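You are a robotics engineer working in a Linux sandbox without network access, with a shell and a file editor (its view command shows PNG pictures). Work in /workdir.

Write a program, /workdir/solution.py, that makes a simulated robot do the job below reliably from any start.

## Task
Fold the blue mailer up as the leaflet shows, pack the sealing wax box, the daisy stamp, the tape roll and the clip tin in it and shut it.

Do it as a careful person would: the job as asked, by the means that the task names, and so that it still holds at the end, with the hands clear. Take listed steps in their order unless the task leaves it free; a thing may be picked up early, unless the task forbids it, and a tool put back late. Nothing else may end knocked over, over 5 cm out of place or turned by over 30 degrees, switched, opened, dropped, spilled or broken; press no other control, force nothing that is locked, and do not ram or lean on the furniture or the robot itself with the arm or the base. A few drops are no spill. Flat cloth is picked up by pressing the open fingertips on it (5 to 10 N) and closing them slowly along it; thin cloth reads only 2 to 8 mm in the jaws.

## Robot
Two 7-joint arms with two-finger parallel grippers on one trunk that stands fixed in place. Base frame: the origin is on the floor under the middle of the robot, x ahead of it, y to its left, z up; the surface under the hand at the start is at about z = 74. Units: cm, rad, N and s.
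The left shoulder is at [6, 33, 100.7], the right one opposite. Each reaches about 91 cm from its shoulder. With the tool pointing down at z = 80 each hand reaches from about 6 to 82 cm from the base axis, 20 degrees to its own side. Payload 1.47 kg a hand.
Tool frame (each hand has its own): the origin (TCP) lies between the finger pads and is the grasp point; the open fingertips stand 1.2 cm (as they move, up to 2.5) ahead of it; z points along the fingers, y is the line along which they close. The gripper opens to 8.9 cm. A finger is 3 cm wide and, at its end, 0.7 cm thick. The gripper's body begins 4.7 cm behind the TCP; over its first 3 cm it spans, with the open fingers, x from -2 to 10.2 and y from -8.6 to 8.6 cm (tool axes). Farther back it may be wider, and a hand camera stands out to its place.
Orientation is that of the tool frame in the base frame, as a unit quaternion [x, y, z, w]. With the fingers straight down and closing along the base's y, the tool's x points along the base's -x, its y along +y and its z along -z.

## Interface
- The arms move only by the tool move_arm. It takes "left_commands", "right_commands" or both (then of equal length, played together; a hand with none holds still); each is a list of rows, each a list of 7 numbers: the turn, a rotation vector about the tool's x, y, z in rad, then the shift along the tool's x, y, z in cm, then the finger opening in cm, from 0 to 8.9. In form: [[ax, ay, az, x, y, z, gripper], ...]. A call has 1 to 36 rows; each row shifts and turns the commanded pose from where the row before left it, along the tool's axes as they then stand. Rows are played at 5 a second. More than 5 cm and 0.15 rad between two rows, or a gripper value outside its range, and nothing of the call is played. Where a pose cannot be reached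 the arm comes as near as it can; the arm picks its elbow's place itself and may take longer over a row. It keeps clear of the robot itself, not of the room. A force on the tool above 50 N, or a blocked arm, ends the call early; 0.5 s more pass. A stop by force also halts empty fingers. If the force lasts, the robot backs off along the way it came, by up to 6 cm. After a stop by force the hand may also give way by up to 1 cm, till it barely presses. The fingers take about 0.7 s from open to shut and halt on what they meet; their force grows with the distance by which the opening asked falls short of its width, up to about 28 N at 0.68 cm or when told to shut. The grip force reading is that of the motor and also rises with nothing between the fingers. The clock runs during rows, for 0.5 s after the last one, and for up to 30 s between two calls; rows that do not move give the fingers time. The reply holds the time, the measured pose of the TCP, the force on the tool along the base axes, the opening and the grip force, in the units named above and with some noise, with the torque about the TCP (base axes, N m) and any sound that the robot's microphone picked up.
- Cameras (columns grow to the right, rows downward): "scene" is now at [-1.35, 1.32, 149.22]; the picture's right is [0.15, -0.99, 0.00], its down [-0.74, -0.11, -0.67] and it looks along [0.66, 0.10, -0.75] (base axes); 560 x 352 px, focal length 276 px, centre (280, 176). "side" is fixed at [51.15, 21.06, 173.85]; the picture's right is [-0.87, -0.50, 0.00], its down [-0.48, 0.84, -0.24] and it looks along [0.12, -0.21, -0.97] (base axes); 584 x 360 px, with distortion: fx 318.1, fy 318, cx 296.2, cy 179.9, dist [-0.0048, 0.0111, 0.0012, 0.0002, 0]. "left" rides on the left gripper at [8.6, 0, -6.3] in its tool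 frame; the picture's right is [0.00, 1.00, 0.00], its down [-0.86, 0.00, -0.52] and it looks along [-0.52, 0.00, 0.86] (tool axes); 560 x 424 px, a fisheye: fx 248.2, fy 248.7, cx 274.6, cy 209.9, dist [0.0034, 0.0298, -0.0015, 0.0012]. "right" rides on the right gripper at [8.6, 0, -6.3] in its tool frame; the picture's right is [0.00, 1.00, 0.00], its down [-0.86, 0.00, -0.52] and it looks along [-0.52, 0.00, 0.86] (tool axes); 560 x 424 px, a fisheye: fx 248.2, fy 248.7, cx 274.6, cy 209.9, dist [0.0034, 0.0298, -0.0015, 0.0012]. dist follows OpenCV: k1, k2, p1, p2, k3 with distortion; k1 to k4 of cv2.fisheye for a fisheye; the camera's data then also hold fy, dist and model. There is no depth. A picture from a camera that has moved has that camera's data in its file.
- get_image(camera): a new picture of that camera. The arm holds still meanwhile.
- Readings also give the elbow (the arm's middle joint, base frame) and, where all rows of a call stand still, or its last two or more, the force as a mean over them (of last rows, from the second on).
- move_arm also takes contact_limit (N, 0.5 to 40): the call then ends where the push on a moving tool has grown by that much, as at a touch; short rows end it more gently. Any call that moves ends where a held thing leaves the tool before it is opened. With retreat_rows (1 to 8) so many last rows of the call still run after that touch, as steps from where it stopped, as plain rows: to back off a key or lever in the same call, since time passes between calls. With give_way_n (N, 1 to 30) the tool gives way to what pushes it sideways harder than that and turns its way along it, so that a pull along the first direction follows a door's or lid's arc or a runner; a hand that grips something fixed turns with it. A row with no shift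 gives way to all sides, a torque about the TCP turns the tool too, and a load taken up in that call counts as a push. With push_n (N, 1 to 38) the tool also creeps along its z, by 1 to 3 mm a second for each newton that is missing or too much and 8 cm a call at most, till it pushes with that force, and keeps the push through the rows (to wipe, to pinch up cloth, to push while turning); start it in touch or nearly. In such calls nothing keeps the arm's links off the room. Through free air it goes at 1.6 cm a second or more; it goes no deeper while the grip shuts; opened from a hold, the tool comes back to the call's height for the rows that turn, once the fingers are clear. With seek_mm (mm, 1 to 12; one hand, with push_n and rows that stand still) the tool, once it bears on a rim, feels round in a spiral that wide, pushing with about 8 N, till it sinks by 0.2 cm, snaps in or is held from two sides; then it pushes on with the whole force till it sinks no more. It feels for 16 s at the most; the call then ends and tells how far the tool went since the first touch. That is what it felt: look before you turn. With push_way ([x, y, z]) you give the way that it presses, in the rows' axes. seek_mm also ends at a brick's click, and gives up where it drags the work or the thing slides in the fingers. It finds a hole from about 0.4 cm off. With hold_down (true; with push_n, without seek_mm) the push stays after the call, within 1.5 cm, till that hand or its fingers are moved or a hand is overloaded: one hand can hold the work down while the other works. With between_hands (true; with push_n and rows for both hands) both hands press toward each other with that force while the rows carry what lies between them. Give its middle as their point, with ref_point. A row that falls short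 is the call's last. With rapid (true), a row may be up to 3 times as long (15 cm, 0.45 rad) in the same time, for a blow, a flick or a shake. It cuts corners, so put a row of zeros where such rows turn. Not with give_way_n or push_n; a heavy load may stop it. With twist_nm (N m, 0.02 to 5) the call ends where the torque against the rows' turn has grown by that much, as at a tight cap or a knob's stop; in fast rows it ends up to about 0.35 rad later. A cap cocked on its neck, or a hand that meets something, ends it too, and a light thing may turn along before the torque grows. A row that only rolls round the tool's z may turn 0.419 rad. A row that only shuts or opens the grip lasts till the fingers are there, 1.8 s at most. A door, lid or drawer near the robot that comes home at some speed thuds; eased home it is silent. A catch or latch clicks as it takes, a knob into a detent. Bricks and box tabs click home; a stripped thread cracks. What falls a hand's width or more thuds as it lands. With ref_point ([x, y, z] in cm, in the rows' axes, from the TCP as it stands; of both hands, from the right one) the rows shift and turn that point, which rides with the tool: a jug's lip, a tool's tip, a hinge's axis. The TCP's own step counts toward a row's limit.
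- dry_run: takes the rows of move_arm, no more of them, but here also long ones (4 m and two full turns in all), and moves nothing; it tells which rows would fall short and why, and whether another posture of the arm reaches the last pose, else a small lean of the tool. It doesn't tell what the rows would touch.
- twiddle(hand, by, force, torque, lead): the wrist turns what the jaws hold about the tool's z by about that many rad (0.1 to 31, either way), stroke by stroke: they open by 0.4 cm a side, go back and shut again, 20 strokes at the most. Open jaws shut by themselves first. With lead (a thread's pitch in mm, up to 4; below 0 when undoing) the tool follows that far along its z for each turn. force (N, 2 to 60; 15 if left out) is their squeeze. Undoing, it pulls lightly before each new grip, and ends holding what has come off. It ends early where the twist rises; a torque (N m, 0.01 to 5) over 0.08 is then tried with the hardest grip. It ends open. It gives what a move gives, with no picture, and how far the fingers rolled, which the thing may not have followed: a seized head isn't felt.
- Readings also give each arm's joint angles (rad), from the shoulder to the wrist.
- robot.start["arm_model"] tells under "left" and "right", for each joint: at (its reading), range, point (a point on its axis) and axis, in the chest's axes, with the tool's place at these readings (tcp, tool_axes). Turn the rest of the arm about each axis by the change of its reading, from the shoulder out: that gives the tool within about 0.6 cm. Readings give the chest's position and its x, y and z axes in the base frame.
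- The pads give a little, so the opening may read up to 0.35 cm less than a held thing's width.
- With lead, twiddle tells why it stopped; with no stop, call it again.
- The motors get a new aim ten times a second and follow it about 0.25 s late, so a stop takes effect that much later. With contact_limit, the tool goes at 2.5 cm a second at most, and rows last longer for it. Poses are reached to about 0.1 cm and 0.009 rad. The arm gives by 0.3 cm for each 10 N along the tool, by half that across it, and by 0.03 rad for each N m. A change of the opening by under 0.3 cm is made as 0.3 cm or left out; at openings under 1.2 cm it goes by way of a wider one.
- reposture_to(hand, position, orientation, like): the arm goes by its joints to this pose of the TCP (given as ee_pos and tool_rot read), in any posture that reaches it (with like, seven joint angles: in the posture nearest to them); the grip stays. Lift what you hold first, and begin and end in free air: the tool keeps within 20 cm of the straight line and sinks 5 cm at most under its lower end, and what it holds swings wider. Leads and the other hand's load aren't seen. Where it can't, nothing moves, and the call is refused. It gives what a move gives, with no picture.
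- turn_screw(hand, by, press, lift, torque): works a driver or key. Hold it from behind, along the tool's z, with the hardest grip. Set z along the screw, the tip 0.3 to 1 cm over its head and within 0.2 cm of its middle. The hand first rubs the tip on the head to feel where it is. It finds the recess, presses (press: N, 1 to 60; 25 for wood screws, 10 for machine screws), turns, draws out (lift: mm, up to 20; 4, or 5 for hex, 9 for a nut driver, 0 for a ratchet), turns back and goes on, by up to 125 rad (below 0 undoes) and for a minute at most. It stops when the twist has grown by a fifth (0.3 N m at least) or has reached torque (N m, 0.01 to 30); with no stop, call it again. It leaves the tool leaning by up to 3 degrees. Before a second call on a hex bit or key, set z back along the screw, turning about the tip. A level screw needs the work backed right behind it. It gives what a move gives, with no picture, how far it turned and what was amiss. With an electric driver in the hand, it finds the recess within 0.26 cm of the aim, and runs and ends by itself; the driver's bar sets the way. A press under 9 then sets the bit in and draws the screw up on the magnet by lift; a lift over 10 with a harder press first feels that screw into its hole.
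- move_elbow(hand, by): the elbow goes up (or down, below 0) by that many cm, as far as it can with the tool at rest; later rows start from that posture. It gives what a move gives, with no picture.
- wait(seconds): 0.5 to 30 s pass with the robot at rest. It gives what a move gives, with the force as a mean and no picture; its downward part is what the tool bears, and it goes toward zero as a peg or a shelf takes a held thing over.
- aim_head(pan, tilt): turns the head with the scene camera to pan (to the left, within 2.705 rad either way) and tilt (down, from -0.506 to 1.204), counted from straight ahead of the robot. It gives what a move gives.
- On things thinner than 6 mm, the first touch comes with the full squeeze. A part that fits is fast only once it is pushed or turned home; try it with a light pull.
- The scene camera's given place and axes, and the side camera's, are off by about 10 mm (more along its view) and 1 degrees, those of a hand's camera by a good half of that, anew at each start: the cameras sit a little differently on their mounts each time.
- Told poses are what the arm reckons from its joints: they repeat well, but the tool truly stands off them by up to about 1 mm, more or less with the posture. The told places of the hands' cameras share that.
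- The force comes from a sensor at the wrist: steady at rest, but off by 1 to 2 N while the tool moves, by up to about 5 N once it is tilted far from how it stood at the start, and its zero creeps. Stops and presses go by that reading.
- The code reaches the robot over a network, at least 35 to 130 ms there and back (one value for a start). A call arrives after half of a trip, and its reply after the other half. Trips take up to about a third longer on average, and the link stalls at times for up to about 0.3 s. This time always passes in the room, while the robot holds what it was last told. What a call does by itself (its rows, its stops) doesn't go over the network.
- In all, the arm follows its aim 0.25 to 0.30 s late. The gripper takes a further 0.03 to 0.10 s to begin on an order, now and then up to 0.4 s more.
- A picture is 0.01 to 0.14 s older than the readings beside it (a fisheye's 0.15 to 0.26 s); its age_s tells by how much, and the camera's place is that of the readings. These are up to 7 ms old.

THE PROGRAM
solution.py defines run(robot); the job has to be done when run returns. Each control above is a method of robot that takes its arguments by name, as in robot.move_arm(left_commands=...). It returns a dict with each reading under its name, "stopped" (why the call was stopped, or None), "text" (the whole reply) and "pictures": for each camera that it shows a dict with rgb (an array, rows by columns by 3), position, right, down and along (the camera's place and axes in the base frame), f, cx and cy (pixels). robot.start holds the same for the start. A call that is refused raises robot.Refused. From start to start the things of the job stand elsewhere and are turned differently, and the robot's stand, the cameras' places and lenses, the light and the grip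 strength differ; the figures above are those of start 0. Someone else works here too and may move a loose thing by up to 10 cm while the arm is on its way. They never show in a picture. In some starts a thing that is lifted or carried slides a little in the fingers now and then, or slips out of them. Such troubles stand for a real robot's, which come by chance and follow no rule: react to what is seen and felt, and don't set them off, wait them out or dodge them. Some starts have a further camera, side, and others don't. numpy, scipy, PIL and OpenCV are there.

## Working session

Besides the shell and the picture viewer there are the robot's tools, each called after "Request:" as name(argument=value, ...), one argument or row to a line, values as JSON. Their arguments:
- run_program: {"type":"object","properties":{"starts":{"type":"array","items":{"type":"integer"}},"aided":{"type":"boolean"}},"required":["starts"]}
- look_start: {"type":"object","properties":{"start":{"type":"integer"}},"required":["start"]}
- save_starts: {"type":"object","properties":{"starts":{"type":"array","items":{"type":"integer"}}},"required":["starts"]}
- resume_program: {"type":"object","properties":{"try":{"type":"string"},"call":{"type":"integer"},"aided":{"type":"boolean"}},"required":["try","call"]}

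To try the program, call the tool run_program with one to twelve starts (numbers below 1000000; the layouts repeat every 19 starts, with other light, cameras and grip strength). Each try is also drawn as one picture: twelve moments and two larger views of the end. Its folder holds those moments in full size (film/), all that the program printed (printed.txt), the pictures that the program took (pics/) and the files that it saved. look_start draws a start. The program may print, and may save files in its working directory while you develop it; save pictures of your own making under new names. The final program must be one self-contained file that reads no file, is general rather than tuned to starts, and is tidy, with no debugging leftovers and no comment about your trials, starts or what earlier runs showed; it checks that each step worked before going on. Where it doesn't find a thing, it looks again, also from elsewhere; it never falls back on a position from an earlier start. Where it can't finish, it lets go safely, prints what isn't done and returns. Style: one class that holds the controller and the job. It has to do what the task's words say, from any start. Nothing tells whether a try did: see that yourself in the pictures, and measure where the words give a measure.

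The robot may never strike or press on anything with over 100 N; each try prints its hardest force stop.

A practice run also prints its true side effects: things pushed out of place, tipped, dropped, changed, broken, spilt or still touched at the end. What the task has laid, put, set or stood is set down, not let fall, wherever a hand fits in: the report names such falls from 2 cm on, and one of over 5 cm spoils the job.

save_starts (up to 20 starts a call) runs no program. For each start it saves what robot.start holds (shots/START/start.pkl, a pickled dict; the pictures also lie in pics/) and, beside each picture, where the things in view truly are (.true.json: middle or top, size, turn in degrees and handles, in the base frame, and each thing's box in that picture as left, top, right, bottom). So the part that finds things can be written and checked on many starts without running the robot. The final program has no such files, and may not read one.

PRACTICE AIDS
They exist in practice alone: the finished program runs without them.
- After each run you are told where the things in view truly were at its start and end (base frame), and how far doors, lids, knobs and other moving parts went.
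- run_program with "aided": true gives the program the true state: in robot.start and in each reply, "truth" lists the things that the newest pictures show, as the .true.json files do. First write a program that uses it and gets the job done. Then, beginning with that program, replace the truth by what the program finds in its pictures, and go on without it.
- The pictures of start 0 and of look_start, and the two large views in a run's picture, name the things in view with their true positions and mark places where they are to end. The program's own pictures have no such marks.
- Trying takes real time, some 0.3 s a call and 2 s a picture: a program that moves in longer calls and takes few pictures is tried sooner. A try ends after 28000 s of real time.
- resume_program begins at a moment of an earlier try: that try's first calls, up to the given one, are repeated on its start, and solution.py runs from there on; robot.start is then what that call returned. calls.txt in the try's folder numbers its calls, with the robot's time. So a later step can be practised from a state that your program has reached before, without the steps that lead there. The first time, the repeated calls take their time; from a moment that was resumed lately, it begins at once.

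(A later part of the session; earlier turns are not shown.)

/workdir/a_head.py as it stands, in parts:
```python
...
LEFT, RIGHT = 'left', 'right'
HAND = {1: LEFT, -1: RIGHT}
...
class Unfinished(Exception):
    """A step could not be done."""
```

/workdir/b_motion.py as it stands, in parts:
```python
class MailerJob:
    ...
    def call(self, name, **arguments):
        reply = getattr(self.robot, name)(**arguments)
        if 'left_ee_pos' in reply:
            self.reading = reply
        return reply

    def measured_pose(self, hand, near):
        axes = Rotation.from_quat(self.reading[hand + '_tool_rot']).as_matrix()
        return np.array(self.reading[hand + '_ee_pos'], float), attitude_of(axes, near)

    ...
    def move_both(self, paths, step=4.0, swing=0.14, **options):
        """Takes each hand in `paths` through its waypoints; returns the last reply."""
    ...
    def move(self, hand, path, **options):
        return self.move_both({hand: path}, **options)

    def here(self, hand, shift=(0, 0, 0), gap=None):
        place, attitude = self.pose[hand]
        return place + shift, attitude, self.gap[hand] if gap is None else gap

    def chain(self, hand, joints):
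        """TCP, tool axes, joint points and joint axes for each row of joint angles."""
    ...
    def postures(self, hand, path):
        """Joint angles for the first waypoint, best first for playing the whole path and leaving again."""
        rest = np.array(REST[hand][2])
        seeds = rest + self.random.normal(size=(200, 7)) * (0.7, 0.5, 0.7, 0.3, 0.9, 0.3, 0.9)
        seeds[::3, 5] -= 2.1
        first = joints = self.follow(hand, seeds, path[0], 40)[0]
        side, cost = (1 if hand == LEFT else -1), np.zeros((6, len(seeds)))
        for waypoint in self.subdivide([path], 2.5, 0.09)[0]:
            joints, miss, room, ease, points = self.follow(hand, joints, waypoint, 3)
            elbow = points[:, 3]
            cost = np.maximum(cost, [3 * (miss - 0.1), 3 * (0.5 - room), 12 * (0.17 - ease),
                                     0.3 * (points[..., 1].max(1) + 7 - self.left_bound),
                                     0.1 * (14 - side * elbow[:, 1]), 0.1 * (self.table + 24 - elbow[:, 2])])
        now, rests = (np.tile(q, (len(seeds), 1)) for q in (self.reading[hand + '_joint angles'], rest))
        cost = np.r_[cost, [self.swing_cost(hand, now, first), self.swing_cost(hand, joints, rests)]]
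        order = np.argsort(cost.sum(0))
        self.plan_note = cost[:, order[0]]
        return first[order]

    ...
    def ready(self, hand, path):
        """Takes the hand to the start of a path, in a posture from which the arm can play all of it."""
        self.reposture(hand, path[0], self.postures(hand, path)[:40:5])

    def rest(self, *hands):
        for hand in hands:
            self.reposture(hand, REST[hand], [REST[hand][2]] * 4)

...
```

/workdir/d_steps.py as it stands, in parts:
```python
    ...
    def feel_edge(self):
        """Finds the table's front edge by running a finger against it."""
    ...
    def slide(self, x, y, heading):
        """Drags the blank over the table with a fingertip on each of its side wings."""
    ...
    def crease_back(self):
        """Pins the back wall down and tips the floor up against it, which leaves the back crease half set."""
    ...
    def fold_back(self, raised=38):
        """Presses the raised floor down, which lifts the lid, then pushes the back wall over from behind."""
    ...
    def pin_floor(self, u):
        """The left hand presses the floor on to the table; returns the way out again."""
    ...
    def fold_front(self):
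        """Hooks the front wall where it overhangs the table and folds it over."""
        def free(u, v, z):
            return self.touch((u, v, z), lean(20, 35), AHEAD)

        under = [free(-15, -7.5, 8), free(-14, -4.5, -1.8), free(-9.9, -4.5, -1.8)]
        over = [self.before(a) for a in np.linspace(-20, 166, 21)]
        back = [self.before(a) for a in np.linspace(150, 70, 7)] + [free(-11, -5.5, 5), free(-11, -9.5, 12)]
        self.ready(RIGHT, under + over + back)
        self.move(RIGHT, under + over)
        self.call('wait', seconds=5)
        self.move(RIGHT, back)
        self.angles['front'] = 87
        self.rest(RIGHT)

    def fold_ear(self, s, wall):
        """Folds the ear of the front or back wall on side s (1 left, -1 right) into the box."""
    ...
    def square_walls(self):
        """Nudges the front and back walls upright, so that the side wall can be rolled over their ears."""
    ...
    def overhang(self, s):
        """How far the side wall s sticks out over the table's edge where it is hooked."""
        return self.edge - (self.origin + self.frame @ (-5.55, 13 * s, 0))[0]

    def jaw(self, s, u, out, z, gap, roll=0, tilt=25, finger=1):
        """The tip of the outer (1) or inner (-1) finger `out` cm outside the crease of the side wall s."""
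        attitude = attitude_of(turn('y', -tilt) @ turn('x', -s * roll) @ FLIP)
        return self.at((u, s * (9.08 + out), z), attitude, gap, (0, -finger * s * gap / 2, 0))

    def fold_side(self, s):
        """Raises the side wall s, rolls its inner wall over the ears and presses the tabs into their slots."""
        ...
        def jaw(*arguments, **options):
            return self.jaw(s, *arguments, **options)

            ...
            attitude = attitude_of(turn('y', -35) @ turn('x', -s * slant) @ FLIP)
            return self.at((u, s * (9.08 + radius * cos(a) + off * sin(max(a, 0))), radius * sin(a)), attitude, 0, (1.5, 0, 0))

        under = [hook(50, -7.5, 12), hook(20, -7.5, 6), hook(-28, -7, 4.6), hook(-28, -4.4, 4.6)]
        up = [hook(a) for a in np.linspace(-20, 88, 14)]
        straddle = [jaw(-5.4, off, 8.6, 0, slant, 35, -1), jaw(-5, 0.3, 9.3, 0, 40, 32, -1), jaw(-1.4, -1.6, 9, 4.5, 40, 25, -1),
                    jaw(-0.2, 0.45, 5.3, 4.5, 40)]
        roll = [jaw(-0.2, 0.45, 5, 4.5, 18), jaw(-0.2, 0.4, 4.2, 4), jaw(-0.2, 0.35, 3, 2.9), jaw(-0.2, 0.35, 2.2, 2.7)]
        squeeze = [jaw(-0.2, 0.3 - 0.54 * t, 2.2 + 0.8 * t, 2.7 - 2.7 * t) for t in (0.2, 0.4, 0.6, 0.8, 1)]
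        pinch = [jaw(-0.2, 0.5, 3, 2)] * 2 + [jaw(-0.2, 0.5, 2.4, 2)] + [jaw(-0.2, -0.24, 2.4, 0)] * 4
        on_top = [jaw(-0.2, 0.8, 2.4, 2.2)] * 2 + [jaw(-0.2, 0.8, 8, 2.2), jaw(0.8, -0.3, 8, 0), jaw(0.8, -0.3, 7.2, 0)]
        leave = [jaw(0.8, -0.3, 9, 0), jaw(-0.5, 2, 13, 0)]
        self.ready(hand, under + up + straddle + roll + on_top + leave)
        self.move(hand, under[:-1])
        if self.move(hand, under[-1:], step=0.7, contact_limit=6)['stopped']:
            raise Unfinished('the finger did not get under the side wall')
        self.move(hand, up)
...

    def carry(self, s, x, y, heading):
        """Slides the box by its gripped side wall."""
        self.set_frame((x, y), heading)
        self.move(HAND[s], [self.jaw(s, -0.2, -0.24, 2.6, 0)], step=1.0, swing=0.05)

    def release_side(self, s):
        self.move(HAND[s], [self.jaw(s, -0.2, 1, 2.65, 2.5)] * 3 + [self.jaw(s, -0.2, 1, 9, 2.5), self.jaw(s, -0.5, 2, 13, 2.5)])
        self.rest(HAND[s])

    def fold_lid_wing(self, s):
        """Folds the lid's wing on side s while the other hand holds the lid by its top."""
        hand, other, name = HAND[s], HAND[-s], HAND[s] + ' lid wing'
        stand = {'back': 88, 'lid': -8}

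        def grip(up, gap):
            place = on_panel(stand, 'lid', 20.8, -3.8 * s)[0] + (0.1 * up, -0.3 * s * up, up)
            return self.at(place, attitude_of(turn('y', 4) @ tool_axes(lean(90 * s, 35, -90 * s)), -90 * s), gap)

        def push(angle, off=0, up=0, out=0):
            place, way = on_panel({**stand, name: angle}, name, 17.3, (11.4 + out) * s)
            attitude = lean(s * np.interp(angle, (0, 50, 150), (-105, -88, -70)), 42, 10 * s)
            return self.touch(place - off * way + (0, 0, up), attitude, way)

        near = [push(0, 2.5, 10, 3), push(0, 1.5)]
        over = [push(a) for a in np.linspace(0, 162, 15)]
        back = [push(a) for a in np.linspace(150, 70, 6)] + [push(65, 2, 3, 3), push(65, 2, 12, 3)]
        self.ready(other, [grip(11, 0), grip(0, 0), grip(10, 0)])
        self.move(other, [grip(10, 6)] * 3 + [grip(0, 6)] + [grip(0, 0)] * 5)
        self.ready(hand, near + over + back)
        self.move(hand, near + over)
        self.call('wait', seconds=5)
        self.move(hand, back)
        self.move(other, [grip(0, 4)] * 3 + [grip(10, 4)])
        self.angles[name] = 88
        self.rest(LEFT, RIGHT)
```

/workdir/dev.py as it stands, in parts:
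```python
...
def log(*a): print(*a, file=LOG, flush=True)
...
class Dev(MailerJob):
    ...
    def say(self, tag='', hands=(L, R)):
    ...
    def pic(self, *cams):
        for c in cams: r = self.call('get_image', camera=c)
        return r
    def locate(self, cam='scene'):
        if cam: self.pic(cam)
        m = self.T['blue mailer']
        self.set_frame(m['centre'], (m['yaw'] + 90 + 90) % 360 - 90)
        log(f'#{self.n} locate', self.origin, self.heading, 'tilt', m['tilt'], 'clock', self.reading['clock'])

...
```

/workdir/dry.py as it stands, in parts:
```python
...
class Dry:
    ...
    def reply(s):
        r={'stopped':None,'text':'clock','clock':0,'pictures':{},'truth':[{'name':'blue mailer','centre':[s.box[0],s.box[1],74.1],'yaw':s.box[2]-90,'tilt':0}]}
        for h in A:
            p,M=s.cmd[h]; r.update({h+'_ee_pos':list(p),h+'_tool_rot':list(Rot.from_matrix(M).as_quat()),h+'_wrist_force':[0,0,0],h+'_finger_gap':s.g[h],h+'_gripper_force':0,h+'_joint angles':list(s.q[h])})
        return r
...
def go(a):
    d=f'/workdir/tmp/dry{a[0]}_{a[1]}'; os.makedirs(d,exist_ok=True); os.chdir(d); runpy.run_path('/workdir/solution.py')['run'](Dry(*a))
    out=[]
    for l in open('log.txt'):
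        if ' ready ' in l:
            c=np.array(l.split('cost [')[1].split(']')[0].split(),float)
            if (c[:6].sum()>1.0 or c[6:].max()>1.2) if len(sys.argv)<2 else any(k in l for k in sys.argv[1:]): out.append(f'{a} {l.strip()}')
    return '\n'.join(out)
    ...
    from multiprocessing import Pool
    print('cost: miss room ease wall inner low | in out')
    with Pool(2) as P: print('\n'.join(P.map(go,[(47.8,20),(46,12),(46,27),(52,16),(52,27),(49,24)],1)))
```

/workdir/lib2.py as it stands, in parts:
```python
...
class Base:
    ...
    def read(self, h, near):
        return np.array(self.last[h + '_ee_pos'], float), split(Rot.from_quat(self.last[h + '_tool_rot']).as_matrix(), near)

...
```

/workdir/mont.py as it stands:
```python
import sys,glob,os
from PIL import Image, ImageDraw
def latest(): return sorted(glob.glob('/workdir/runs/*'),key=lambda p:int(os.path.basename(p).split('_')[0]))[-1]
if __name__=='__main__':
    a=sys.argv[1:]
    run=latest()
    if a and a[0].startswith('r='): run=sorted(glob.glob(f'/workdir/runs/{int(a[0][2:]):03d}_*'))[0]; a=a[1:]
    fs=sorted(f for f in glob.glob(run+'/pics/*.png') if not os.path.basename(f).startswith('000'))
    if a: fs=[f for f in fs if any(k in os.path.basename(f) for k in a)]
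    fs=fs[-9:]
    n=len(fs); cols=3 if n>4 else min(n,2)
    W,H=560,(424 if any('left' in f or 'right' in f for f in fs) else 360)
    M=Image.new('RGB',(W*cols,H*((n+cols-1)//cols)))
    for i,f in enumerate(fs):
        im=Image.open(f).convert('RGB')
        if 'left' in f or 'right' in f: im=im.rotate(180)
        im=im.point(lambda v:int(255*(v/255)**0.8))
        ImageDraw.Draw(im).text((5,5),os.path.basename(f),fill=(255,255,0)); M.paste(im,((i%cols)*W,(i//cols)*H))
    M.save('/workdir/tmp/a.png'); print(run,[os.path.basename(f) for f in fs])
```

```bash
cd /workdir && ls -d runs/014*; cat runs/014_start0/log.txt 2>/dev/null | cut -c1-220 | tail -22 || cat runs/014_start0/printed.txt | tail -30; cat runs/028*/log.txt | tail -8 | cut -c1-200; cat runs/030*/log.txt | cut -c1-200 | tail
```

```text
runs/014_start0
runs/014_start7
#0 locate [58.6 23.9 74. ] 2.0 tilt 0 clock 0.0
#3 !! stopped in row 16 (right hand): the force on the tool changed by as much as was asked; the commanded pose now lies on the row's line, as far along as the tool got
#3 resync right 9.09 0.003 [-0.506, 0.62, 0.97, 2.239, -0.836, 0.707, -2.073]
edge 48.01 [-0.9, 0.1, 0.4] stopped in row 16 (right hand): the force on the tool changed by as much as was asked; the commanded pose now lies on the row's line, as far along as the tool got
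#9 locate [55.2 23.7 74. ] 3.0 tilt 0 clock 15.9
#12 hold: L [-14.02   3.48   8.05] F[ 0.4  -0.02  0.4 ] g0.0 J[ 0.47 -0.35 -0.46  2.89 -1.85  0.18  1.84] R [ 3.61 -5.45  0.33] F[-3.   -3.75 10.6 ] g0.0 J[0.27 1.06 0.56 1.35 0.14 0.52 0.33] | [0.2  0.09 0.1 ] y0 t0  
#14 under: L [-10.03   3.46  -1.59] F[0.33 0.48 0.4 ] g0.0 J[ 0.45  0.21 -0.24  2.62 -2.75  0.3   3.02] | [0.2  0.09 0.1 ] y0 t0  
#15 90: L [-5.78  3.5   4.51] F[-1.69  0.29  1.2 ] | [0.42 0.28 0.1 ] y-1 t0 front wall 82 
#16 150: L [-2.02  3.51  2.45] F[-3.93 -0.4   4.3 ] | [0.52 0.27 0.1 ] y-2 t0 front wall 143, right front ear -9, left front ear -9 
#17 back: L [-8.25  3.46  3.62] F[0.5  0.07 0.6 ] | [0.52 0.27 0.1 ] y-2 t0 front wall 74 
#18 165: L [-1.41  3.51  1.93] F[-5.66  1.   11.2 ] | [0.82 0.36 0.1 ] y-3 t0 front wall 152, left front ear -30, right front ear -30 
#19 back: L [-7.95  3.45  3.88] F[0.41 0.18 0.3 ] | [0.82 0.36 0.1 ] y-3 t0 front wall 82, left front ear -14, right front ear -14 
#20 178: L [-1.02  3.44  1.18] F[-3.56  0.79 15.6 ] | [1.02 0.35 0.1 ] y-4 t0 front wall 163, left front ear -72, right front ear -72 
#21 back: L [-7.96  3.51  3.8 ] F[ 0.39 -0.12  0.2 ] | [1.02 0.35 0.1 ] y-4 t0 front wall 89, left front ear -34, right front ear -34 
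#22 hard: L [-1.92  3.44  0.92] F[ 2.63  0.56 15.  ] | [1.12 0.34 0.1 ] y-5 t0 front wall 162, left front ear -73, right front ear -73 
#23 back: L [-7.97  3.48  3.79] F[ 0.59 -0.13  0.3 ] | [1.12 0.34 0.1 ] y-5 t0 front wall 94, left front ear -39, right front ear -39 
#24 later: L [-7.96  3.48  3.78] F[ 0.5  -0.03  0.4 ] | [1.12 0.34 0.1 ] y-5 t0 front wall 94, left front ear -39, right front ear -39 
#26 rev 55: L [-7.85  3.56  4.31] F[4.3  1.88 8.4 ] | [0.13 0.59 0.5 ] y-3 t4 front wall 48, back wall 4, left front ear -28, right front ear -34 
#27 back: L [-3.41  3.45  4.03] F[-0.01 -0.2   0.6 ] | [0.13 0.59 0.1 ] y-3 t0 front wall 78, left front ear -30, right front ear -31 
#28 rev 3: L [-10.18   3.46   0.46] F[-0.38  0.42  2.3 ] | [-1.26  0.77  0.2 ] y-3 t1 front wall 2, left front ear -18, right front ear -9 
#29 back: L [-3.38  3.5   4.  ] F[-0.01 -0.2   0.4 ] | [-1.16  0.76  0.1 ] y-3 t0 front wall 33, left front ear -30, right front ear -20 
   gap 2.64 0.4
#15 K7: R [-0.3 -8.5 2.9] F[-1.5 0.6 6.4] | [0.4 -0.1 0.1] y2 t0 Rwall top 101, Rinner 61 
   gap 1.73 10.0
#16 K8: R [-0.2 -8.6 2.9] F[-1.1 1.8 6.0] | [0.4 -0.1 0.1] y2 t0 Rwall top 96, Rinner 69 
   gap 1.6 27.6
#18 opened: R [-0.2 -9.0 2.3] F[0.3 0.1 -0.2] | [0.4 -0.1 0.1] y2 t0 Rwall top 78, Rinner 96, Router 89 
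#19 left: R [-3.0 -8.9 11.8] F[0.1 0.1 0.1] | [0.4 -0.1 0.1] y2 t0  
#21 : L [0.3 3.1 0.7] F[1.3 1.3 13.2] R [-3.0 -8.9 11.8] F[0.1 0.1 0.1] | [0.4 -0.1 0.1] y2 t0  
#3 K1: R [-0.2 -8.8 2.5] F[0.1 0.3 0.0] | [0.0 0.0 0.1] y0 t0 Rback ear -24 
   gap 2.48 0.0
#4 K2: R [-0.3 -8.9 2.4] F[-1.9 1.6 1.6] | [0.0 0.0 0.1] y0 t0 Rwall top 73, Rinner 108 
   gap 0.65 28.1
#5 K3: R [-0.3 -8.9 2.4] F[-3.3 0.9 4.2] | [0.0 0.0 0.1] y0 t0  
   gap 0.65 28.0
#6 K4: R [-0.2 -8.7 2.5] F[0.1 0.2 -0.2] | [0.0 0.0 0.1] y0 t0 Rwall top 80, Rinner 100 
   gap 2.52 0.0
#7 K5: R [-0.2 -8.7 9.0] F[0.0 0.3 -0.3] | [0.0 0.0 0.1] y0 t0  
   gap 2.52 0.1
```

View /workdir/runs/034_start12/film.png

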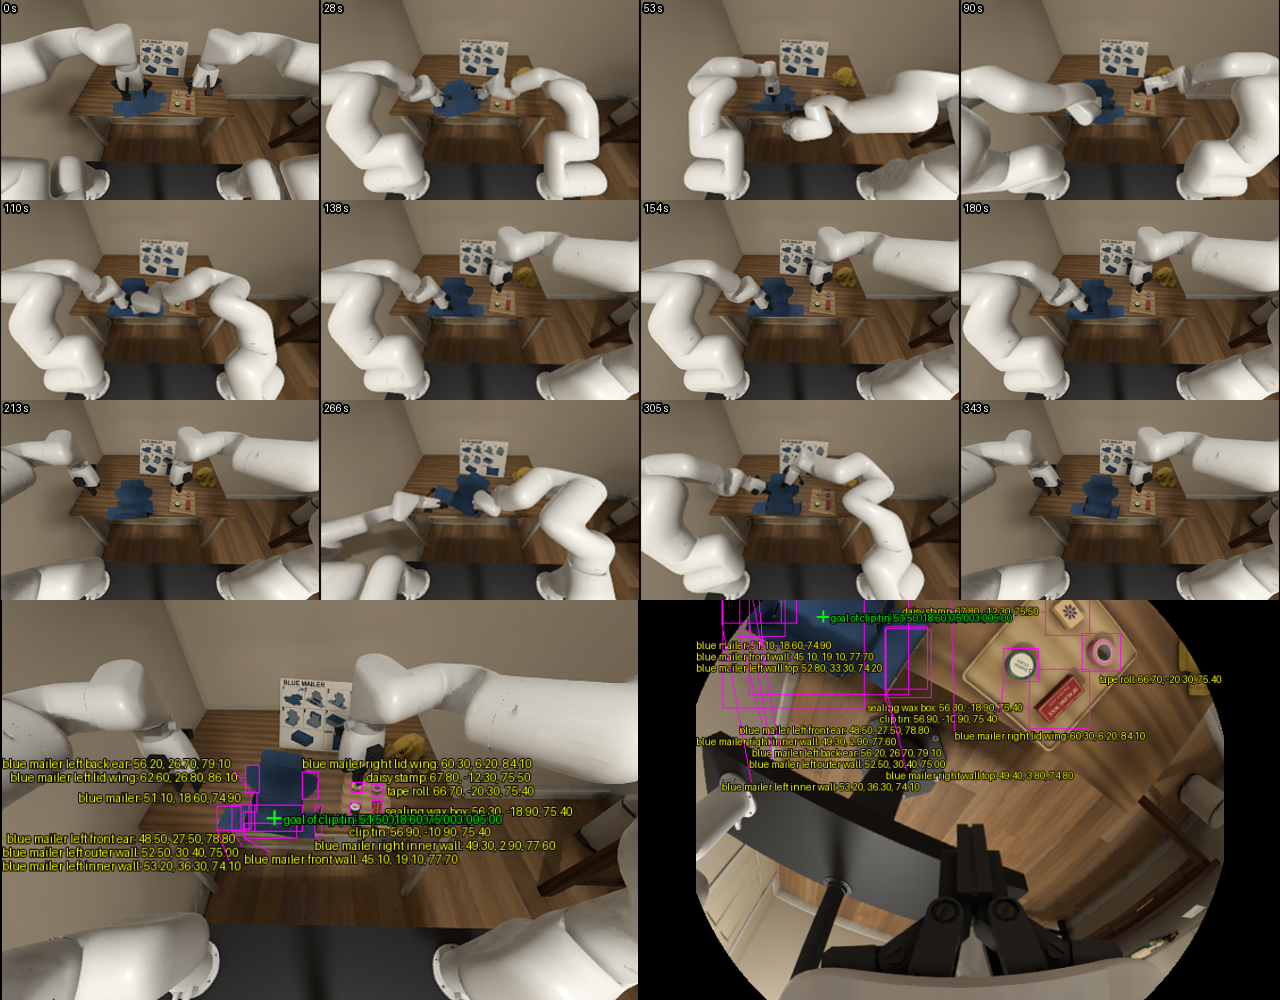

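```bash
cd /workdir
cp exp.py exp_main.py; cat > exp.py <<'E'

def main(b):
    b.edge = 47.79; b.left_bound = 65; b.gap = {L: 0, R: 0}; b.pose[L] = b.measured_pose(L, 90); b.locate('right')
    J = lambda *a, **k: b.jaw(-1, *a, **k)
    b.move(R, [J(-0.2, 0.25, 2.4, 1.3)] * 3)
    b.move(R, [J(2.6, 0.25, 3.2, 1.3, 0, 45)], step=1); b.pic('right')
    for z in (2.8, 2.4, 2.1, 1.8, 1.5):
        r = b.move(R, [J(2.6, 0.25, z, 1.3, 0, 45)], step=0.3)
        if 'click' in r['text'] or r['right_wrist_force'][2] > 15: break
    b.pic('right', 'scene')
    b.move(R, [J(2.6, 0.8, 3.0, 2.3, 0, 45)] * 2 + [J(0, 0.8, 9, 2.3, 0, 35)]); b.call('wait', seconds=1)
E
./mk; sed -n '75,80p' runs/034_start12/calls.txt | cut -c1-120
```

```text
75 197.3 s move_arm
76 198.9 s move_arm
77 201.0 s move_arm
78 203.0 s move_arm
79 204.6 s move_arm
80 206.0 s move_arm
```

Request:
resume_program(
  try="034_start12",
  call=77,
  aided=true,
)

```text
start 12: the program ran to its end; ended at 212 s after 13 calls; force stops 0; side effects: mailer is still touched; picture: runs/035_start12/film.png
truly, at the start (base frame, cm): blue mailer middle [59.0, 17.5, 74.1], turned -72.0 degrees; sealing wax box middle [56.3, -18.9, 75.4], turned 168.0 degrees; blue mailer inside top [59.4, 17.7, 74.2], turned -72.0 degrees; daisy stamp middle [67.8, -12.3, 75.5], turned 75.0 degrees; tape roll middle [66.7, -20.3, 75.4], turned 82.0 degrees; clip tin middle [56.9, -10.9, 75.4], turned 97.0 degrees; gift tray middle [61.3, -15.5, 74.6], turned 82.0 degrees; blue mailer front wall middle [51.0, 14.9, 74.1], turned to 0.0 degrees (shut 90.0, open 0.0); blue mailer left front ear middle [47.6, 25.7, 74.1], turned to -0.0 degrees (shut 90.0, open 0.0); blue mailer right front ear middle [54.6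, 4.2, 74.1], turned to -0.0 degrees (shut 90.0, open 0.0); blue mailer left outer wall middle [55.3, 28.9, 74.1], turned to -0.0 degrees (shut 90.0, open 0.0); blue mailer right inner wall middle [64.6, 0.4, 74.1], turned to 0.0 degrees (shut 90.0, open 0.0); blue mailer left wall top middle [54.3, 31.8, 74.1], turned to 0.0 degrees (shut 90.0, open 0.0); blue mailer right wall top middle [63.7, 3.3, 74.1], turned to 0.0 degrees (shut 90.0, open 0.0); blue mailer right outer wall middle [62.7, 6.2, 74.1], turned to -0.0 degrees (shut 90.0, open 0.0); blue mailer left inner wall middle [53.4, 34.7, 74.1], turned to 0.0 degrees (shut 90.0, open 0.0)
truly, at the end (base frame, cm): blue mailer middle [50.3, 20.1, 74.1], turned -86.0 degrees; sealing wax box middle [56.3, -18.9, 75.4], turned 168.0 degrees; blue mailer inside top [50.7, 20.2, 74.2], turned -86.0 degrees; daisy stamp middle [67.8, -12.3, 75.5], turned 75.0 degrees; tape roll middle [66.7, -20.3, 75.4], turned 82.0 degrees; clip tin middle [56.9, -10.9, 75.4], turned 97.0 degrees; blue mailer right inner wall middle [51.0, 10.1, 80.2], turned to 60.1 degrees (shut 90.0, open 0.0); blue mailer front wall middle [44.4, 19.7, 76.9], turned to 84.2 degrees (shut 90.0, open 0.0); blue mailer back wall middle [56.2, 20.6, 76.9], turned to 83.3 degrees (shut 90.0, open 0.0); blue mailer right wall top middle [51.2, 7.5, 78.8], turned to 43.1 degrees (shut 90.0, open 0.0); blue mailer right front ear middle [47.5, 11.0, 77.0], turned to 89.3 degrees (shut 90.0, open 0.0); blue mailer left outer wall middle [49.4, 32.0, 74.1], turned to 0.4 degrees (shut 90.0, open 0.0); blue mailer right outer wall middle [51.1, 9.3, 76.3], turned to 51.1 degrees (shut 90.0, open 0.0); blue mailer right back ear middle [54.4, 11.5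, 77.1], turned to 88.0 degrees (shut 90.0, open 0.0); blue mailer left front ear middle [43.6, 31.0, 76.8], turned to -0.4 degrees (shut 90.0, open 0.0); blue mailer right lid wing middle [59.1, 10.4, 85.1], turned to 0.6 degrees (shut 90.0, open 0.0)
truly, parts that move: blue mailer front wall turns from 90 (shut) to 0 (open) degrees: 0 at the start, 0 to 144.8 on the way, 84.2 at the end; blue mailer left front ear turns from 90 (shut) to 0 (open) degrees: -0 at the start, -14.2 to -0 on the way, -0.4 at the end; blue mailer right front ear turns from 90 (shut) to 0 (open) degrees: -0 at the start, -14.2 to 156.4 on the way, 89.3 at the end; blue mailer left outer wall turns from 90 (shut) to 0 (open) degrees: -0 at the start, -0 to 1.4 on the way, 0.4 at the end; blue mailer right inner wall turns from 90 (shut) to 0 (open) degrees: 0 at the start, 0 to 108.7 on the way, 60.1 at the end; blue mailer left wall top turns from 90 (shut) to 0 (open) degrees: 0 at the start, 0 to 0.2 on the way, 0.2 at the end; blue mailer right wall top turns from 90 (shut) to 0 (open) degrees: 0 at the start, 0 to 80.9 on the way, 43.1 at the end; blue mailer right outer wall turns from 90 (shut) to 0 (open) degrees: -0 at the start, -0 to 91.5 on the way, 51.1 at the end
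```

```bash
cd /workdir && ./lg | cut -c1-260; python3 mont.py
```

```text
== /workdir/runs/035_start12
#1 locate [50.3 20.1 74. ] 4.0 tilt 0 clock 201.0
#2 main: R[-0.1 -8.8 2.4] F[0.3 0.9 -0.3] g1.36 | [0.0 0.0 0.1] y0 t0 Rwall top 71, Rinner 104, Router 90, Rfront ear 89, Rback ear 89, front 84, back 83, Lback ear -18
#3 main: R[2.8 -8.8 3.2] F[0.3 1.0 -0.5] g1.36 | [0.0 0.0 0.1] y0 t0 
#5 main: R[2.7 -8.9 2.8] F[0.2 1.0 0.3] g1.36 | [0.0 0.0 0.1] y0 t0 
#6 main: R[2.8 -8.9 2.3] F[-0.2 0.9 -0.2] g1.36 | [0.0 0.0 0.1] y0 t0 Rwall top 73
#7 main: R[2.7 -8.8 2.2] F[-0.6 -0.1 2.6] g1.36 | [0.0 0.0 0.1] y0 t0 Rinner 102
#8 main: R[2.7 -8.8 2.2] F[-1.5 -0.9 5.9] g1.32 | [0.0 0.0 0.1] y0 t0 
#9 main: R[2.7 -8.7 2.1] F[-2.9 -2.2 11.0] g1.32 | [0.0 0.0 0.1] y0 t0 Rinner 104, Rback ear 92, Rfront ear 92
#12 main: R[0.1 -8.9 9.0] F[-0.2 0.3 -0.3] g2.33 | [0.0 0.0 0.1] y0 t0 Rinner 60, Rwall top 43, Rfront ear 89, Router 51, Rback ear 88
#13 wait:  | [0.0 0.0 0.1] y0 t0 
/workdir/runs/035_start12 ['104_right.png', '107_right.png', '114_right.png', '115_scene.png']
```

```bash
cd /workdir && cat > exp.py <<'E'

def main(b):
    b.edge = 47.79; b.left_bound = 65; b.gap = {L: 0, R: 0}; b.pose[L] = b.measured_pose(L, 90); b.locate('right')
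    def J(z, g, t=45, u=2.6): return b.jaw(-1, u, g / 2 - 0.24, z, g, 0, t)
    b.move(R, [J(2.4, 1.5, 25, -0.2)] * 3)
    b.move(R, [J(2.8, 1.5)], step=1)
    done = False
    for g in (0.8, 0.65, 0.5, 0):
        b.move(R, [J(2.8, 1.5)] * 3 + [J(2.8, g)] * 4); log('grip', g, b.reading['right_gripper_force'])
        for z in (2.2, 1.9, 1.6):
            b.old = {}
            r = b.move(R, [J(z, g)], step=0.3)
            if 'click' in r['text']: done = True; break
        if done: break
    b.move(R, [J(2.8, 2.3)] * 2 + [J(9, 2.3, 35, 0)]); b.call('wait', seconds=1)
E
./mk
```

```text
(no output)
```

Request:
resume_program(
  try="034_start12",
  call=77,
  aided=true,
)

```text
start 12: the program ran to its end; ended at 228 s after 21 calls; force stops 0; side effects: mailer is still touched; picture: runs/036_start12/film.png
truly, at the start (base frame, cm): blue mailer middle [59.0, 17.5, 74.1], turned -72.0 degrees; sealing wax box middle [56.3, -18.9, 75.4], turned 168.0 degrees; blue mailer inside top [59.4, 17.7, 74.2], turned -72.0 degrees; daisy stamp middle [67.8, -12.3, 75.5], turned 75.0 degrees; tape roll middle [66.7, -20.3, 75.4], turned 82.0 degrees; clip tin middle [56.9, -10.9, 75.4], turned 97.0 degrees; gift tray middle [61.3, -15.5, 74.6], turned 82.0 degrees; blue mailer front wall middle [51.0, 14.9, 74.1], turned to 0.0 degrees (shut 90.0, open 0.0); blue mailer left front ear middle [47.6, 25.7, 74.1], turned to -0.0 degrees (shut 90.0, open 0.0); blue mailer right front ear middle [54.6, 4.2, 74.1], turned to -0.0 degrees (shut 90.0, open 0.0); blue mailer left outer wall middle [55.3, 28.9, 74.1], turned to -0.0 degrees (shut 90.0, open 0.0); blue mailer right inner wall middle [64.6, 0.4, 74.1], turned to 0.0 degrees (shut 90.0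, open 0.0); blue mailer left wall top middle [54.3, 31.8, 74.1], turned to 0.0 degrees (shut 90.0, open 0.0); blue mailer right wall top middle [63.7, 3.3, 74.1], turned to 0.0 degrees (shut 90.0, open 0.0); blue mailer right outer wall middle [62.7, 6.2, 74.1], turned to -0.0 degrees (shut 90.0, open 0.0); blue mailer left inner wall middle [53.4, 34.7, 74.1], turned to 0.0 degrees (shut 90.0, open 0.0)
truly, at the end (base frame, cm): blue mailer middle [50.2, 20.0, 74.1], turned -86.0 degrees; sealing wax box middle [56.3, -18.9, 75.4], turned 168.0 degrees; blue mailer inside top [50.6, 20.0, 74.2], turned -86.0 degrees; daisy stamp middle [67.8, -12.3, 75.5], turned 75.0 degrees; tape roll middle [66.7, -20.3, 75.4], turned 82.0 degrees; clip tin middle [56.9, -10.9, 75.4], turned 97.0 degrees; blue mailer right wall top middle [50.8, 11.2, 79.8], turned to 89.6 degrees (shut 90.0, open 0.0); blue mailer front wall middle [44.5, 19.7, 76.9], turned to 86.8 degrees (shut 90.0, open 0.0); blue mailer back wall middle [56.0, 20.4, 77.0], turned to 86.7 degrees (shut 90.0, open 0.0); blue mailer right inner wall middle [50.7, 11.4, 77.0], turned to 89.7 degrees (shut 90.0, open 0.0); blue mailer right outer wall middle [50.8, 10.9, 77.0], turned to 89.5 degrees (shut 90.0, open 0.0); blue mailer left outer wall middle [49.5, 31.9, 74.1], turned to 0.4 degrees (shut 90.0, open 0.0); blue mailer right lid wing middle [58.2, 10.1, 85.3], turned to 0.6 degrees (shut 90.0, open 0.0); blue mailer right back ear middle [54.1, 11.4, 76.9], turned to 89.5 degrees (shut 90.0, open 0.0); blue mailer left front ear middle [43.8, 30.9, 76.8], turned to -0.4 degrees (shut 90.0, open 0.0); blue mailer left back ear middle [56.0, 31.6, 76.7], turned to -18.5 degrees (shut 90.0, open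 0.0)
truly, parts that move: blue mailer front wall turns from 90 (shut) to 0 (open) degrees: 0 at the start, 0 to 86.8 on the way, 86.8 at the end; blue mailer left front ear turns from 90 (shut) to 0 (open) degrees: -0 at the start, -0.4 to -0 on the way, -0.4 at the end; blue mailer right front ear turns from 90 (shut) to 0 (open) degrees: -0 at the start, -0 to -0 on the way, -0 at the end; blue mailer left outer wall turns from 90 (shut) to 0 (open) degrees: -0 at the start, -0 to 0.4 on the way, 0.4 at the end; blue mailer right inner wall turns from 90 (shut) to 0 (open) degrees: 0 at the start, 0 to 108.7 on the way, 89.7 at the end; blue mailer left wall top turns from 90 (shut) to 0 (open) degrees: 0 at the start, 0 to 0.2 on the way, 0.2 at the end; blue mailer right wall top turns from 90 (shut) to 0 (open) degrees: 0 at the start, 0 to 89.6 on the way, 89.6 at the end; blue mailer right outer wall turns from 90 (shut) to 0 (open) degrees: -0 at the start, -0 to 90.1 on the way, 89.5 at the end
```

```bash
cd /workdir && ./lg | cut -c1-200
```

```text
== /workdir/runs/036_start12
#1 locate [50.3 20.1 74. ] 4.0 tilt 0 clock 201.0
#2 main: R[-0.1 -8.9 2.4] F[0.1 0.9 -0.2] g1.56 | [0.0 0.0 0.1] y0 t0 Rwall top 71, Rinner 104, Router 90, Rback ear 89, front 84, back 83, Lback ear -18
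#3 main: R[2.7 -9.0 2.8] F[0.1 1.0 -0.1] g1.56 | [0.0 0.0 0.1] y0 t0 
#4 main: R[2.6 -8.9 2.7] F[-0.4 3.0 -0.3] g0.76 | [0.0 0.0 0.1] y0 t0 Rinner 107, Rwall top 73
grip 0.8 1.2
#5 main: R[2.7 -8.9 2.2] F[0.5 3.1 2.0] g0.76 | [0.0 0.0 0.1] y0 t0 Rinner 106, Router 90, Rwall top 74, Rback ear 90, front 84, back 83, Lback ear -18
#6 main: R[2.7 -8.8 2.2] F[-0.7 1.8 5.2] g0.72 | [0.0 0.0 0.1] y0 t0 Rinner 102, Router 90, Rwall top 78, Rback ear 90, front 84, back 83, Lback ear -18
#7 main: R[2.6 -8.8 2.1] F[-3.1 0.2 9.0] g0.72 | [0.0 0.0 0.1] y0 t0 Rinner 97, Router 90, Rwall top 84, Rback ear 90, front 84, back 84, Lback ear -18
#8 main: R[2.6 -8.9 2.8] F[-0.4 2.8 -0.4] g0.68 | [0.0 0.0 0.1] y0 t0 Rwall top 81, Rinner 100
grip 0.65 1.0
#9 main: R[2.7 -8.9 2.3] F[0.0 2.9 1.3] g0.68 | [0.0 0.0 0.1] y0 t0 Rinner 100, Router 90, Rwall top 80, Rback ear 90, front 84, back 84, Lback ear -18
#10 main: R[2.7 -8.9 2.2] F[-0.8 2.1 4.8] g0.68 | [0.0 0.0 0.1] y0 t0 Rinner 96, Router 90, Rwall top 84, Rback ear 89, front 84, back 84, Lback ear -18
#11 main: R[2.7 -8.8 2.1] F[-2.1 0.2 9.3] g0.68 | [0.0 0.0 0.1] y0 t0 Rinner 93, Router 90, Rwall top 87, Rback ear 90, front 84, back 84, Lback ear -18
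#12 main: R[2.7 -8.9 2.8] F[-1.0 2.5 -0.2] g0.68 | [-0.1 -0.1 0.1] y0 t0 Rwall top 85, Rinner 96
grip 0.5 3.9
#13 main: R[2.7 -8.9 2.6] F[-1.5 0.8 4.9] g0.68 | [-0.1 -0.1 0.1] y0 t0 Rinner 96, Router 90, Rwall top 85, Rback ear 90, front 84, back 84, Lback ear -18
#14 main: R[2.8 -8.9 2.3] F[-0.7 1.4 5.2] g0.68 | [-0.1 -0.1 0.1] y0 t0 Rinner 95, Router 90, Rwall top 85, Rback ear 90, front 84, back 84, Lback ear -18
#15 main: R[2.8 -8.9 2.1] F[-1.3 0.2 8.5] g0.68 | [-0.1 -0.1 0.1] y0 t0 Rinner 93, Router 90, Rwall top 87, Rback ear 89, front 84, back 84, Lback ear -18
#16 main: R[2.6 -8.9 2.8] F[-2.2 -1.0 3.0] g0.65 | [-0.1 -0.1 0.1] y0 t0 Rwall top 86, Rinner 95
grip 0 28.3
#17 main: R[2.6 -8.9 2.8] F[-5.3 -4.0 10.7] g0.68 | [-0.1 -0.1 0.1] y0 t0 Rwall top 86, Rinner 95, Router 90, Rback ear 90, front 84, back 84, Lback ear -18
#18 main: R[2.6 -8.9 2.8] F[-6.2 -4.2 14.6] g0.68 | [-0.1 -0.1 0.1] y0 t0 Rwall top 86, Rinner 95, Router 90, Rback ear 90, front 84, back 84, Lback ear -18
#19 main: R[2.6 -8.9 2.8] F[-8.1 -6.0 19.3] g0.68 | [-0.1 -0.1 0.1] y0 t0 Rwall top 86, Rinner 95, Router 90, Rback ear 90, front 84, back 84, Lback ear -18
#20 main: R[0.1 -8.9 9.0] F[0.0 0.1 -0.2] g2.23 | [-0.1 -0.1 0.1] y0 t0 Rwall top 90, front 87, back 87, Rinner 90
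   !! heard: click, click []
#21 wait:  | [-0.1 -0.1 0.1] y0 t0 
```

```bash
cd /workdir
python3 - <<'E'
s=open('d_steps.py').read()
a=s.index("        squeeze = [jaw("); b=s.index("    def carry(")
s=s[:a]+'''        squeeze = [jaw(-0.2, gap / 2 - 0.8 + 0.35 * t, 2.2 + 0.8 * t, gap) for t, gap in ((0.33, 2.2), (0.67, 1.75), (1, 1.3), (1, 1.3))]

        def palm(z, gap):
            return jaw(2.6, gap / 2 - 0.24, z, gap, tilt=45)

        self.ready(hand, under + up + straddle + roll + [palm(2.8, 1.3), palm(1.4, 0.6), *self.leave_side(s)])
        self.move(hand, under[:-1])
        if self.move(hand, under[-1:], step=0.7, contact_limit=6)['stopped']:
            raise Unfinished('the finger did not get under the side wall')
        self.move(hand, up)
        self.move(hand, straddle, step=1.0)
        self.move(hand, roll, step=0.7)
        self.move(hand, squeeze)
        for depth in (1.4, 1.1, 0.9):
            self.move(hand, [palm(2.9, 1.3)] * 2 + [palm(2.9, 0.6)] * 4, step=1.0)
            heard = self.move(hand, [palm(depth, 0.6)] * 3, step=0.3)['text']
            heard += self.move(hand, [palm(depth, 1.3)] * 4 + [palm(2.9, 1.3)])['text']
            if 'click' in heard:
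                break
        else:
            raise Unfinished(f'the {hand} wall did not click home')
        self.angles.update({f'{hand} {name}': 90 for name in ('wall', 'wall top', 'inner wall')})

    def grip_side(self, s):
        """Shuts the fingers, which stand astride the finished side wall s."""
        self.move(HAND[s], [self.jaw(s, -0.2, 0.5, 2.6, 1.5)] * 2 + [self.jaw(s, -0.2, -0.24, 2.6, 0)] * 4, step=1.5)

    def leave_side(self, s):
        return [self.jaw(s, -0.2, 1, 2.8, 2.5)] * 3 + [self.jaw(s, -0.2, 1, 9, 2.5), self.jaw(s, -0.5, 2, 15, 2.5)]

'''+s[b:]
a=s.index("    def release_side("); b=s.index("    def fold_lid_wing(")
s=s[:a]+'''    def release_side(self, s):
        self.move(HAND[s], self.leave_side(s))
        self.rest(HAND[s])

'''+s[b:]
s=s.replace("squeeze = [jaw(-0.2, gap / 2 - 0.8 + 0.35 * t, 2.2 + 0.8 * t, gap)","squeeze = [jaw(-0.2, 0.3, 2.2 + 0.8 * t, gap)")
s=s.replace("np.linspace(-20, 166, 21)","np.linspace(-20, 168, 21)")
open('d_steps.py','w').write(s)
m=open('b_motion.py').read()
m=m.replace("""        side, cost = (1 if hand == LEFT else -1), np.zeros((6, len(seeds)))
""","""        side, cost = (1 if hand == LEFT else -1), np.zeros((7, len(seeds)))
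        other = self.chain(HAND[-side], np.array([self.reading[HAND[-side] + '_joint angles']]))[2][0]
        other = cKDTree(np.r_[np.linspace(other[3], other[4], 8), other[6:]])
""")
m=m.replace("0.1 * (14 - side * elbow[:, 1]), 0.1 * (self.table + 24 - elbow[:, 2])])","0.1 * (14 - side * elbow[:, 1]), 0.1 * (self.table + 24 - elbow[:, 2]),\n                                     0.2 * (20 - other.query(np.linspace(elbow, points[:, 4], 4))[0].min(0))])")
open('b_motion.py','w').write(m)
E
cat > exp.py <<'E'

def main(b):
    b.locate(None); b.move_both({h: [b.here(h, gap=0)] for h in (L, R)}); b.rest(L, R); b.feel_edge(); Y = vars(b.robot).get('Y', 20); b.left_bound = max(Y + 45, 55); log('edge', b.edge)
    def place(dx, th):
        for i in range(3):
            if abs(b.origin[0] - b.edge - dx) < 0.5 and abs(b.heading - th) < 2.5 and abs(b.origin[1] - Y) < 1: break
            b.slide(b.edge + dx, Y, th); b.locate()
    def pull(least, aim):
        for i in range(3):
            log('overhang', b.overhang(-1))
            if b.overhang(-1) > least: break
            b.move(L, [b.here(L, (1.1 * (b.overhang(-1) - aim), 0, 0))], step=0.3); b.locate()
    place(3.3, -5)
    b.crease_back(); b.fold_back(); b.locate()
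    out = b.pin_floor(1.6); b.fold_front(); b.locate()
    b.fold_ear(-1, 'back'); b.locate(); b.fold_ear(-1, 'front'); b.locate()
    pull(2.8, 3.2)
    b.square_walls(); b.locate()
    pull(2.1, 2.6)
    b.fold_side(-1); b.grip_side(-1); b.move(L, [b.here(L, d) for d in ((0, 0, 2.5), (-1, 0, 9), (-4, 0, 19))]); b.rest(L); b.locate()
    Y2 = max(Y - 11, 10)
    b.carry(-1, b.edge + 2.7, Y2, 0); b.locate()
    b.fold_ear(1, 'back'); b.locate(); b.fold_ear(1, 'front'); b.locate()
    b.fold_side(1); b.release_side(1); b.locate()
    b.carry(-1, b.edge + 6.0, Y2 + 2, 0); b.release_side(-1); b.locate()
    b.fold_lid_wing(1); b.locate()
    b.fold_lid_wing(-1); b.locate()
    b.pic('side'); b.say()
E
./mk; sed -i "s/c\[:6\].sum()>1.0 or c\[6:\].max()/c[:7].sum()>1.0 or c[7:].max()/; s/'text':'clock'/'text':'clock click'/; s/low | in out/low other | in out/" dry.py; python3 dry.py
```

```text
cost: miss room ease wall inner low other | in out
(47.8, 20) #96 fold_side ready l [0.3 -0.3 -0.4 2.9 1.5 0.6 -1.7] off 0.0 cost [0.6 0.6 1.4 0.0 0.0 0.0 0.0 0.4 1.2]
(46, 12) #96 fold_side ready l [-1.0 0.3 0.3 2.8 -1.7 -0.8 0.9] off 0.0 cost [0.8 0.6 1.9 0.0 0.0 0.0 0.0 2.9 0.2]
(46, 27) #96 fold_side ready l [0.7 -1.4 -1.8 2.9 -1.2 0.7 -0.0] off 0.0 cost [0.0 0.6 0.0 0.0 0.0 0.0 0.0 2.3 0.5]
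(52, 16) #96 fold_side ready l [0.2 -0.1 -0.3 2.7 1.6 0.7 -1.7] off 0.0 cost [0.0 0.2 1.0 0.0 0.0 0.0 0.0 0.4 0.5]
(52, 27) #24 fold_back ready l [0.5 0.3 -0.3 2.0 0.1 0.7 -1.5] off 0.0 cost [0.0 0.5 0.6 0.0 0.0 0.0 0.0 0.2 0.4]
(52, 27) #96 fold_side ready l [-1.3 -0.1 1.0 2.7 1.4 0.9 -1.7] off 0.0 cost [0.3 0.0 1.0 0.0 0.0 0.0 0.0 0.4 0.3]
(52, 27) #115 fold_lid_wing ready l [-0.3 1.1 0.3 0.6 0.4 1.8 0.1] off 0.0 cost [0.0 0.0 1.4 0.0 0.0 0.0 0.0 0.4 0.2]
(49, 24) #96 fold_side ready l [-1.7 -1.0 1.4 2.8 1.8 1.7 -1.7] off 0.0 cost [0.0 0.5 0.0 0.0 1.0 0.0 0.8 0.6 0.5]
```

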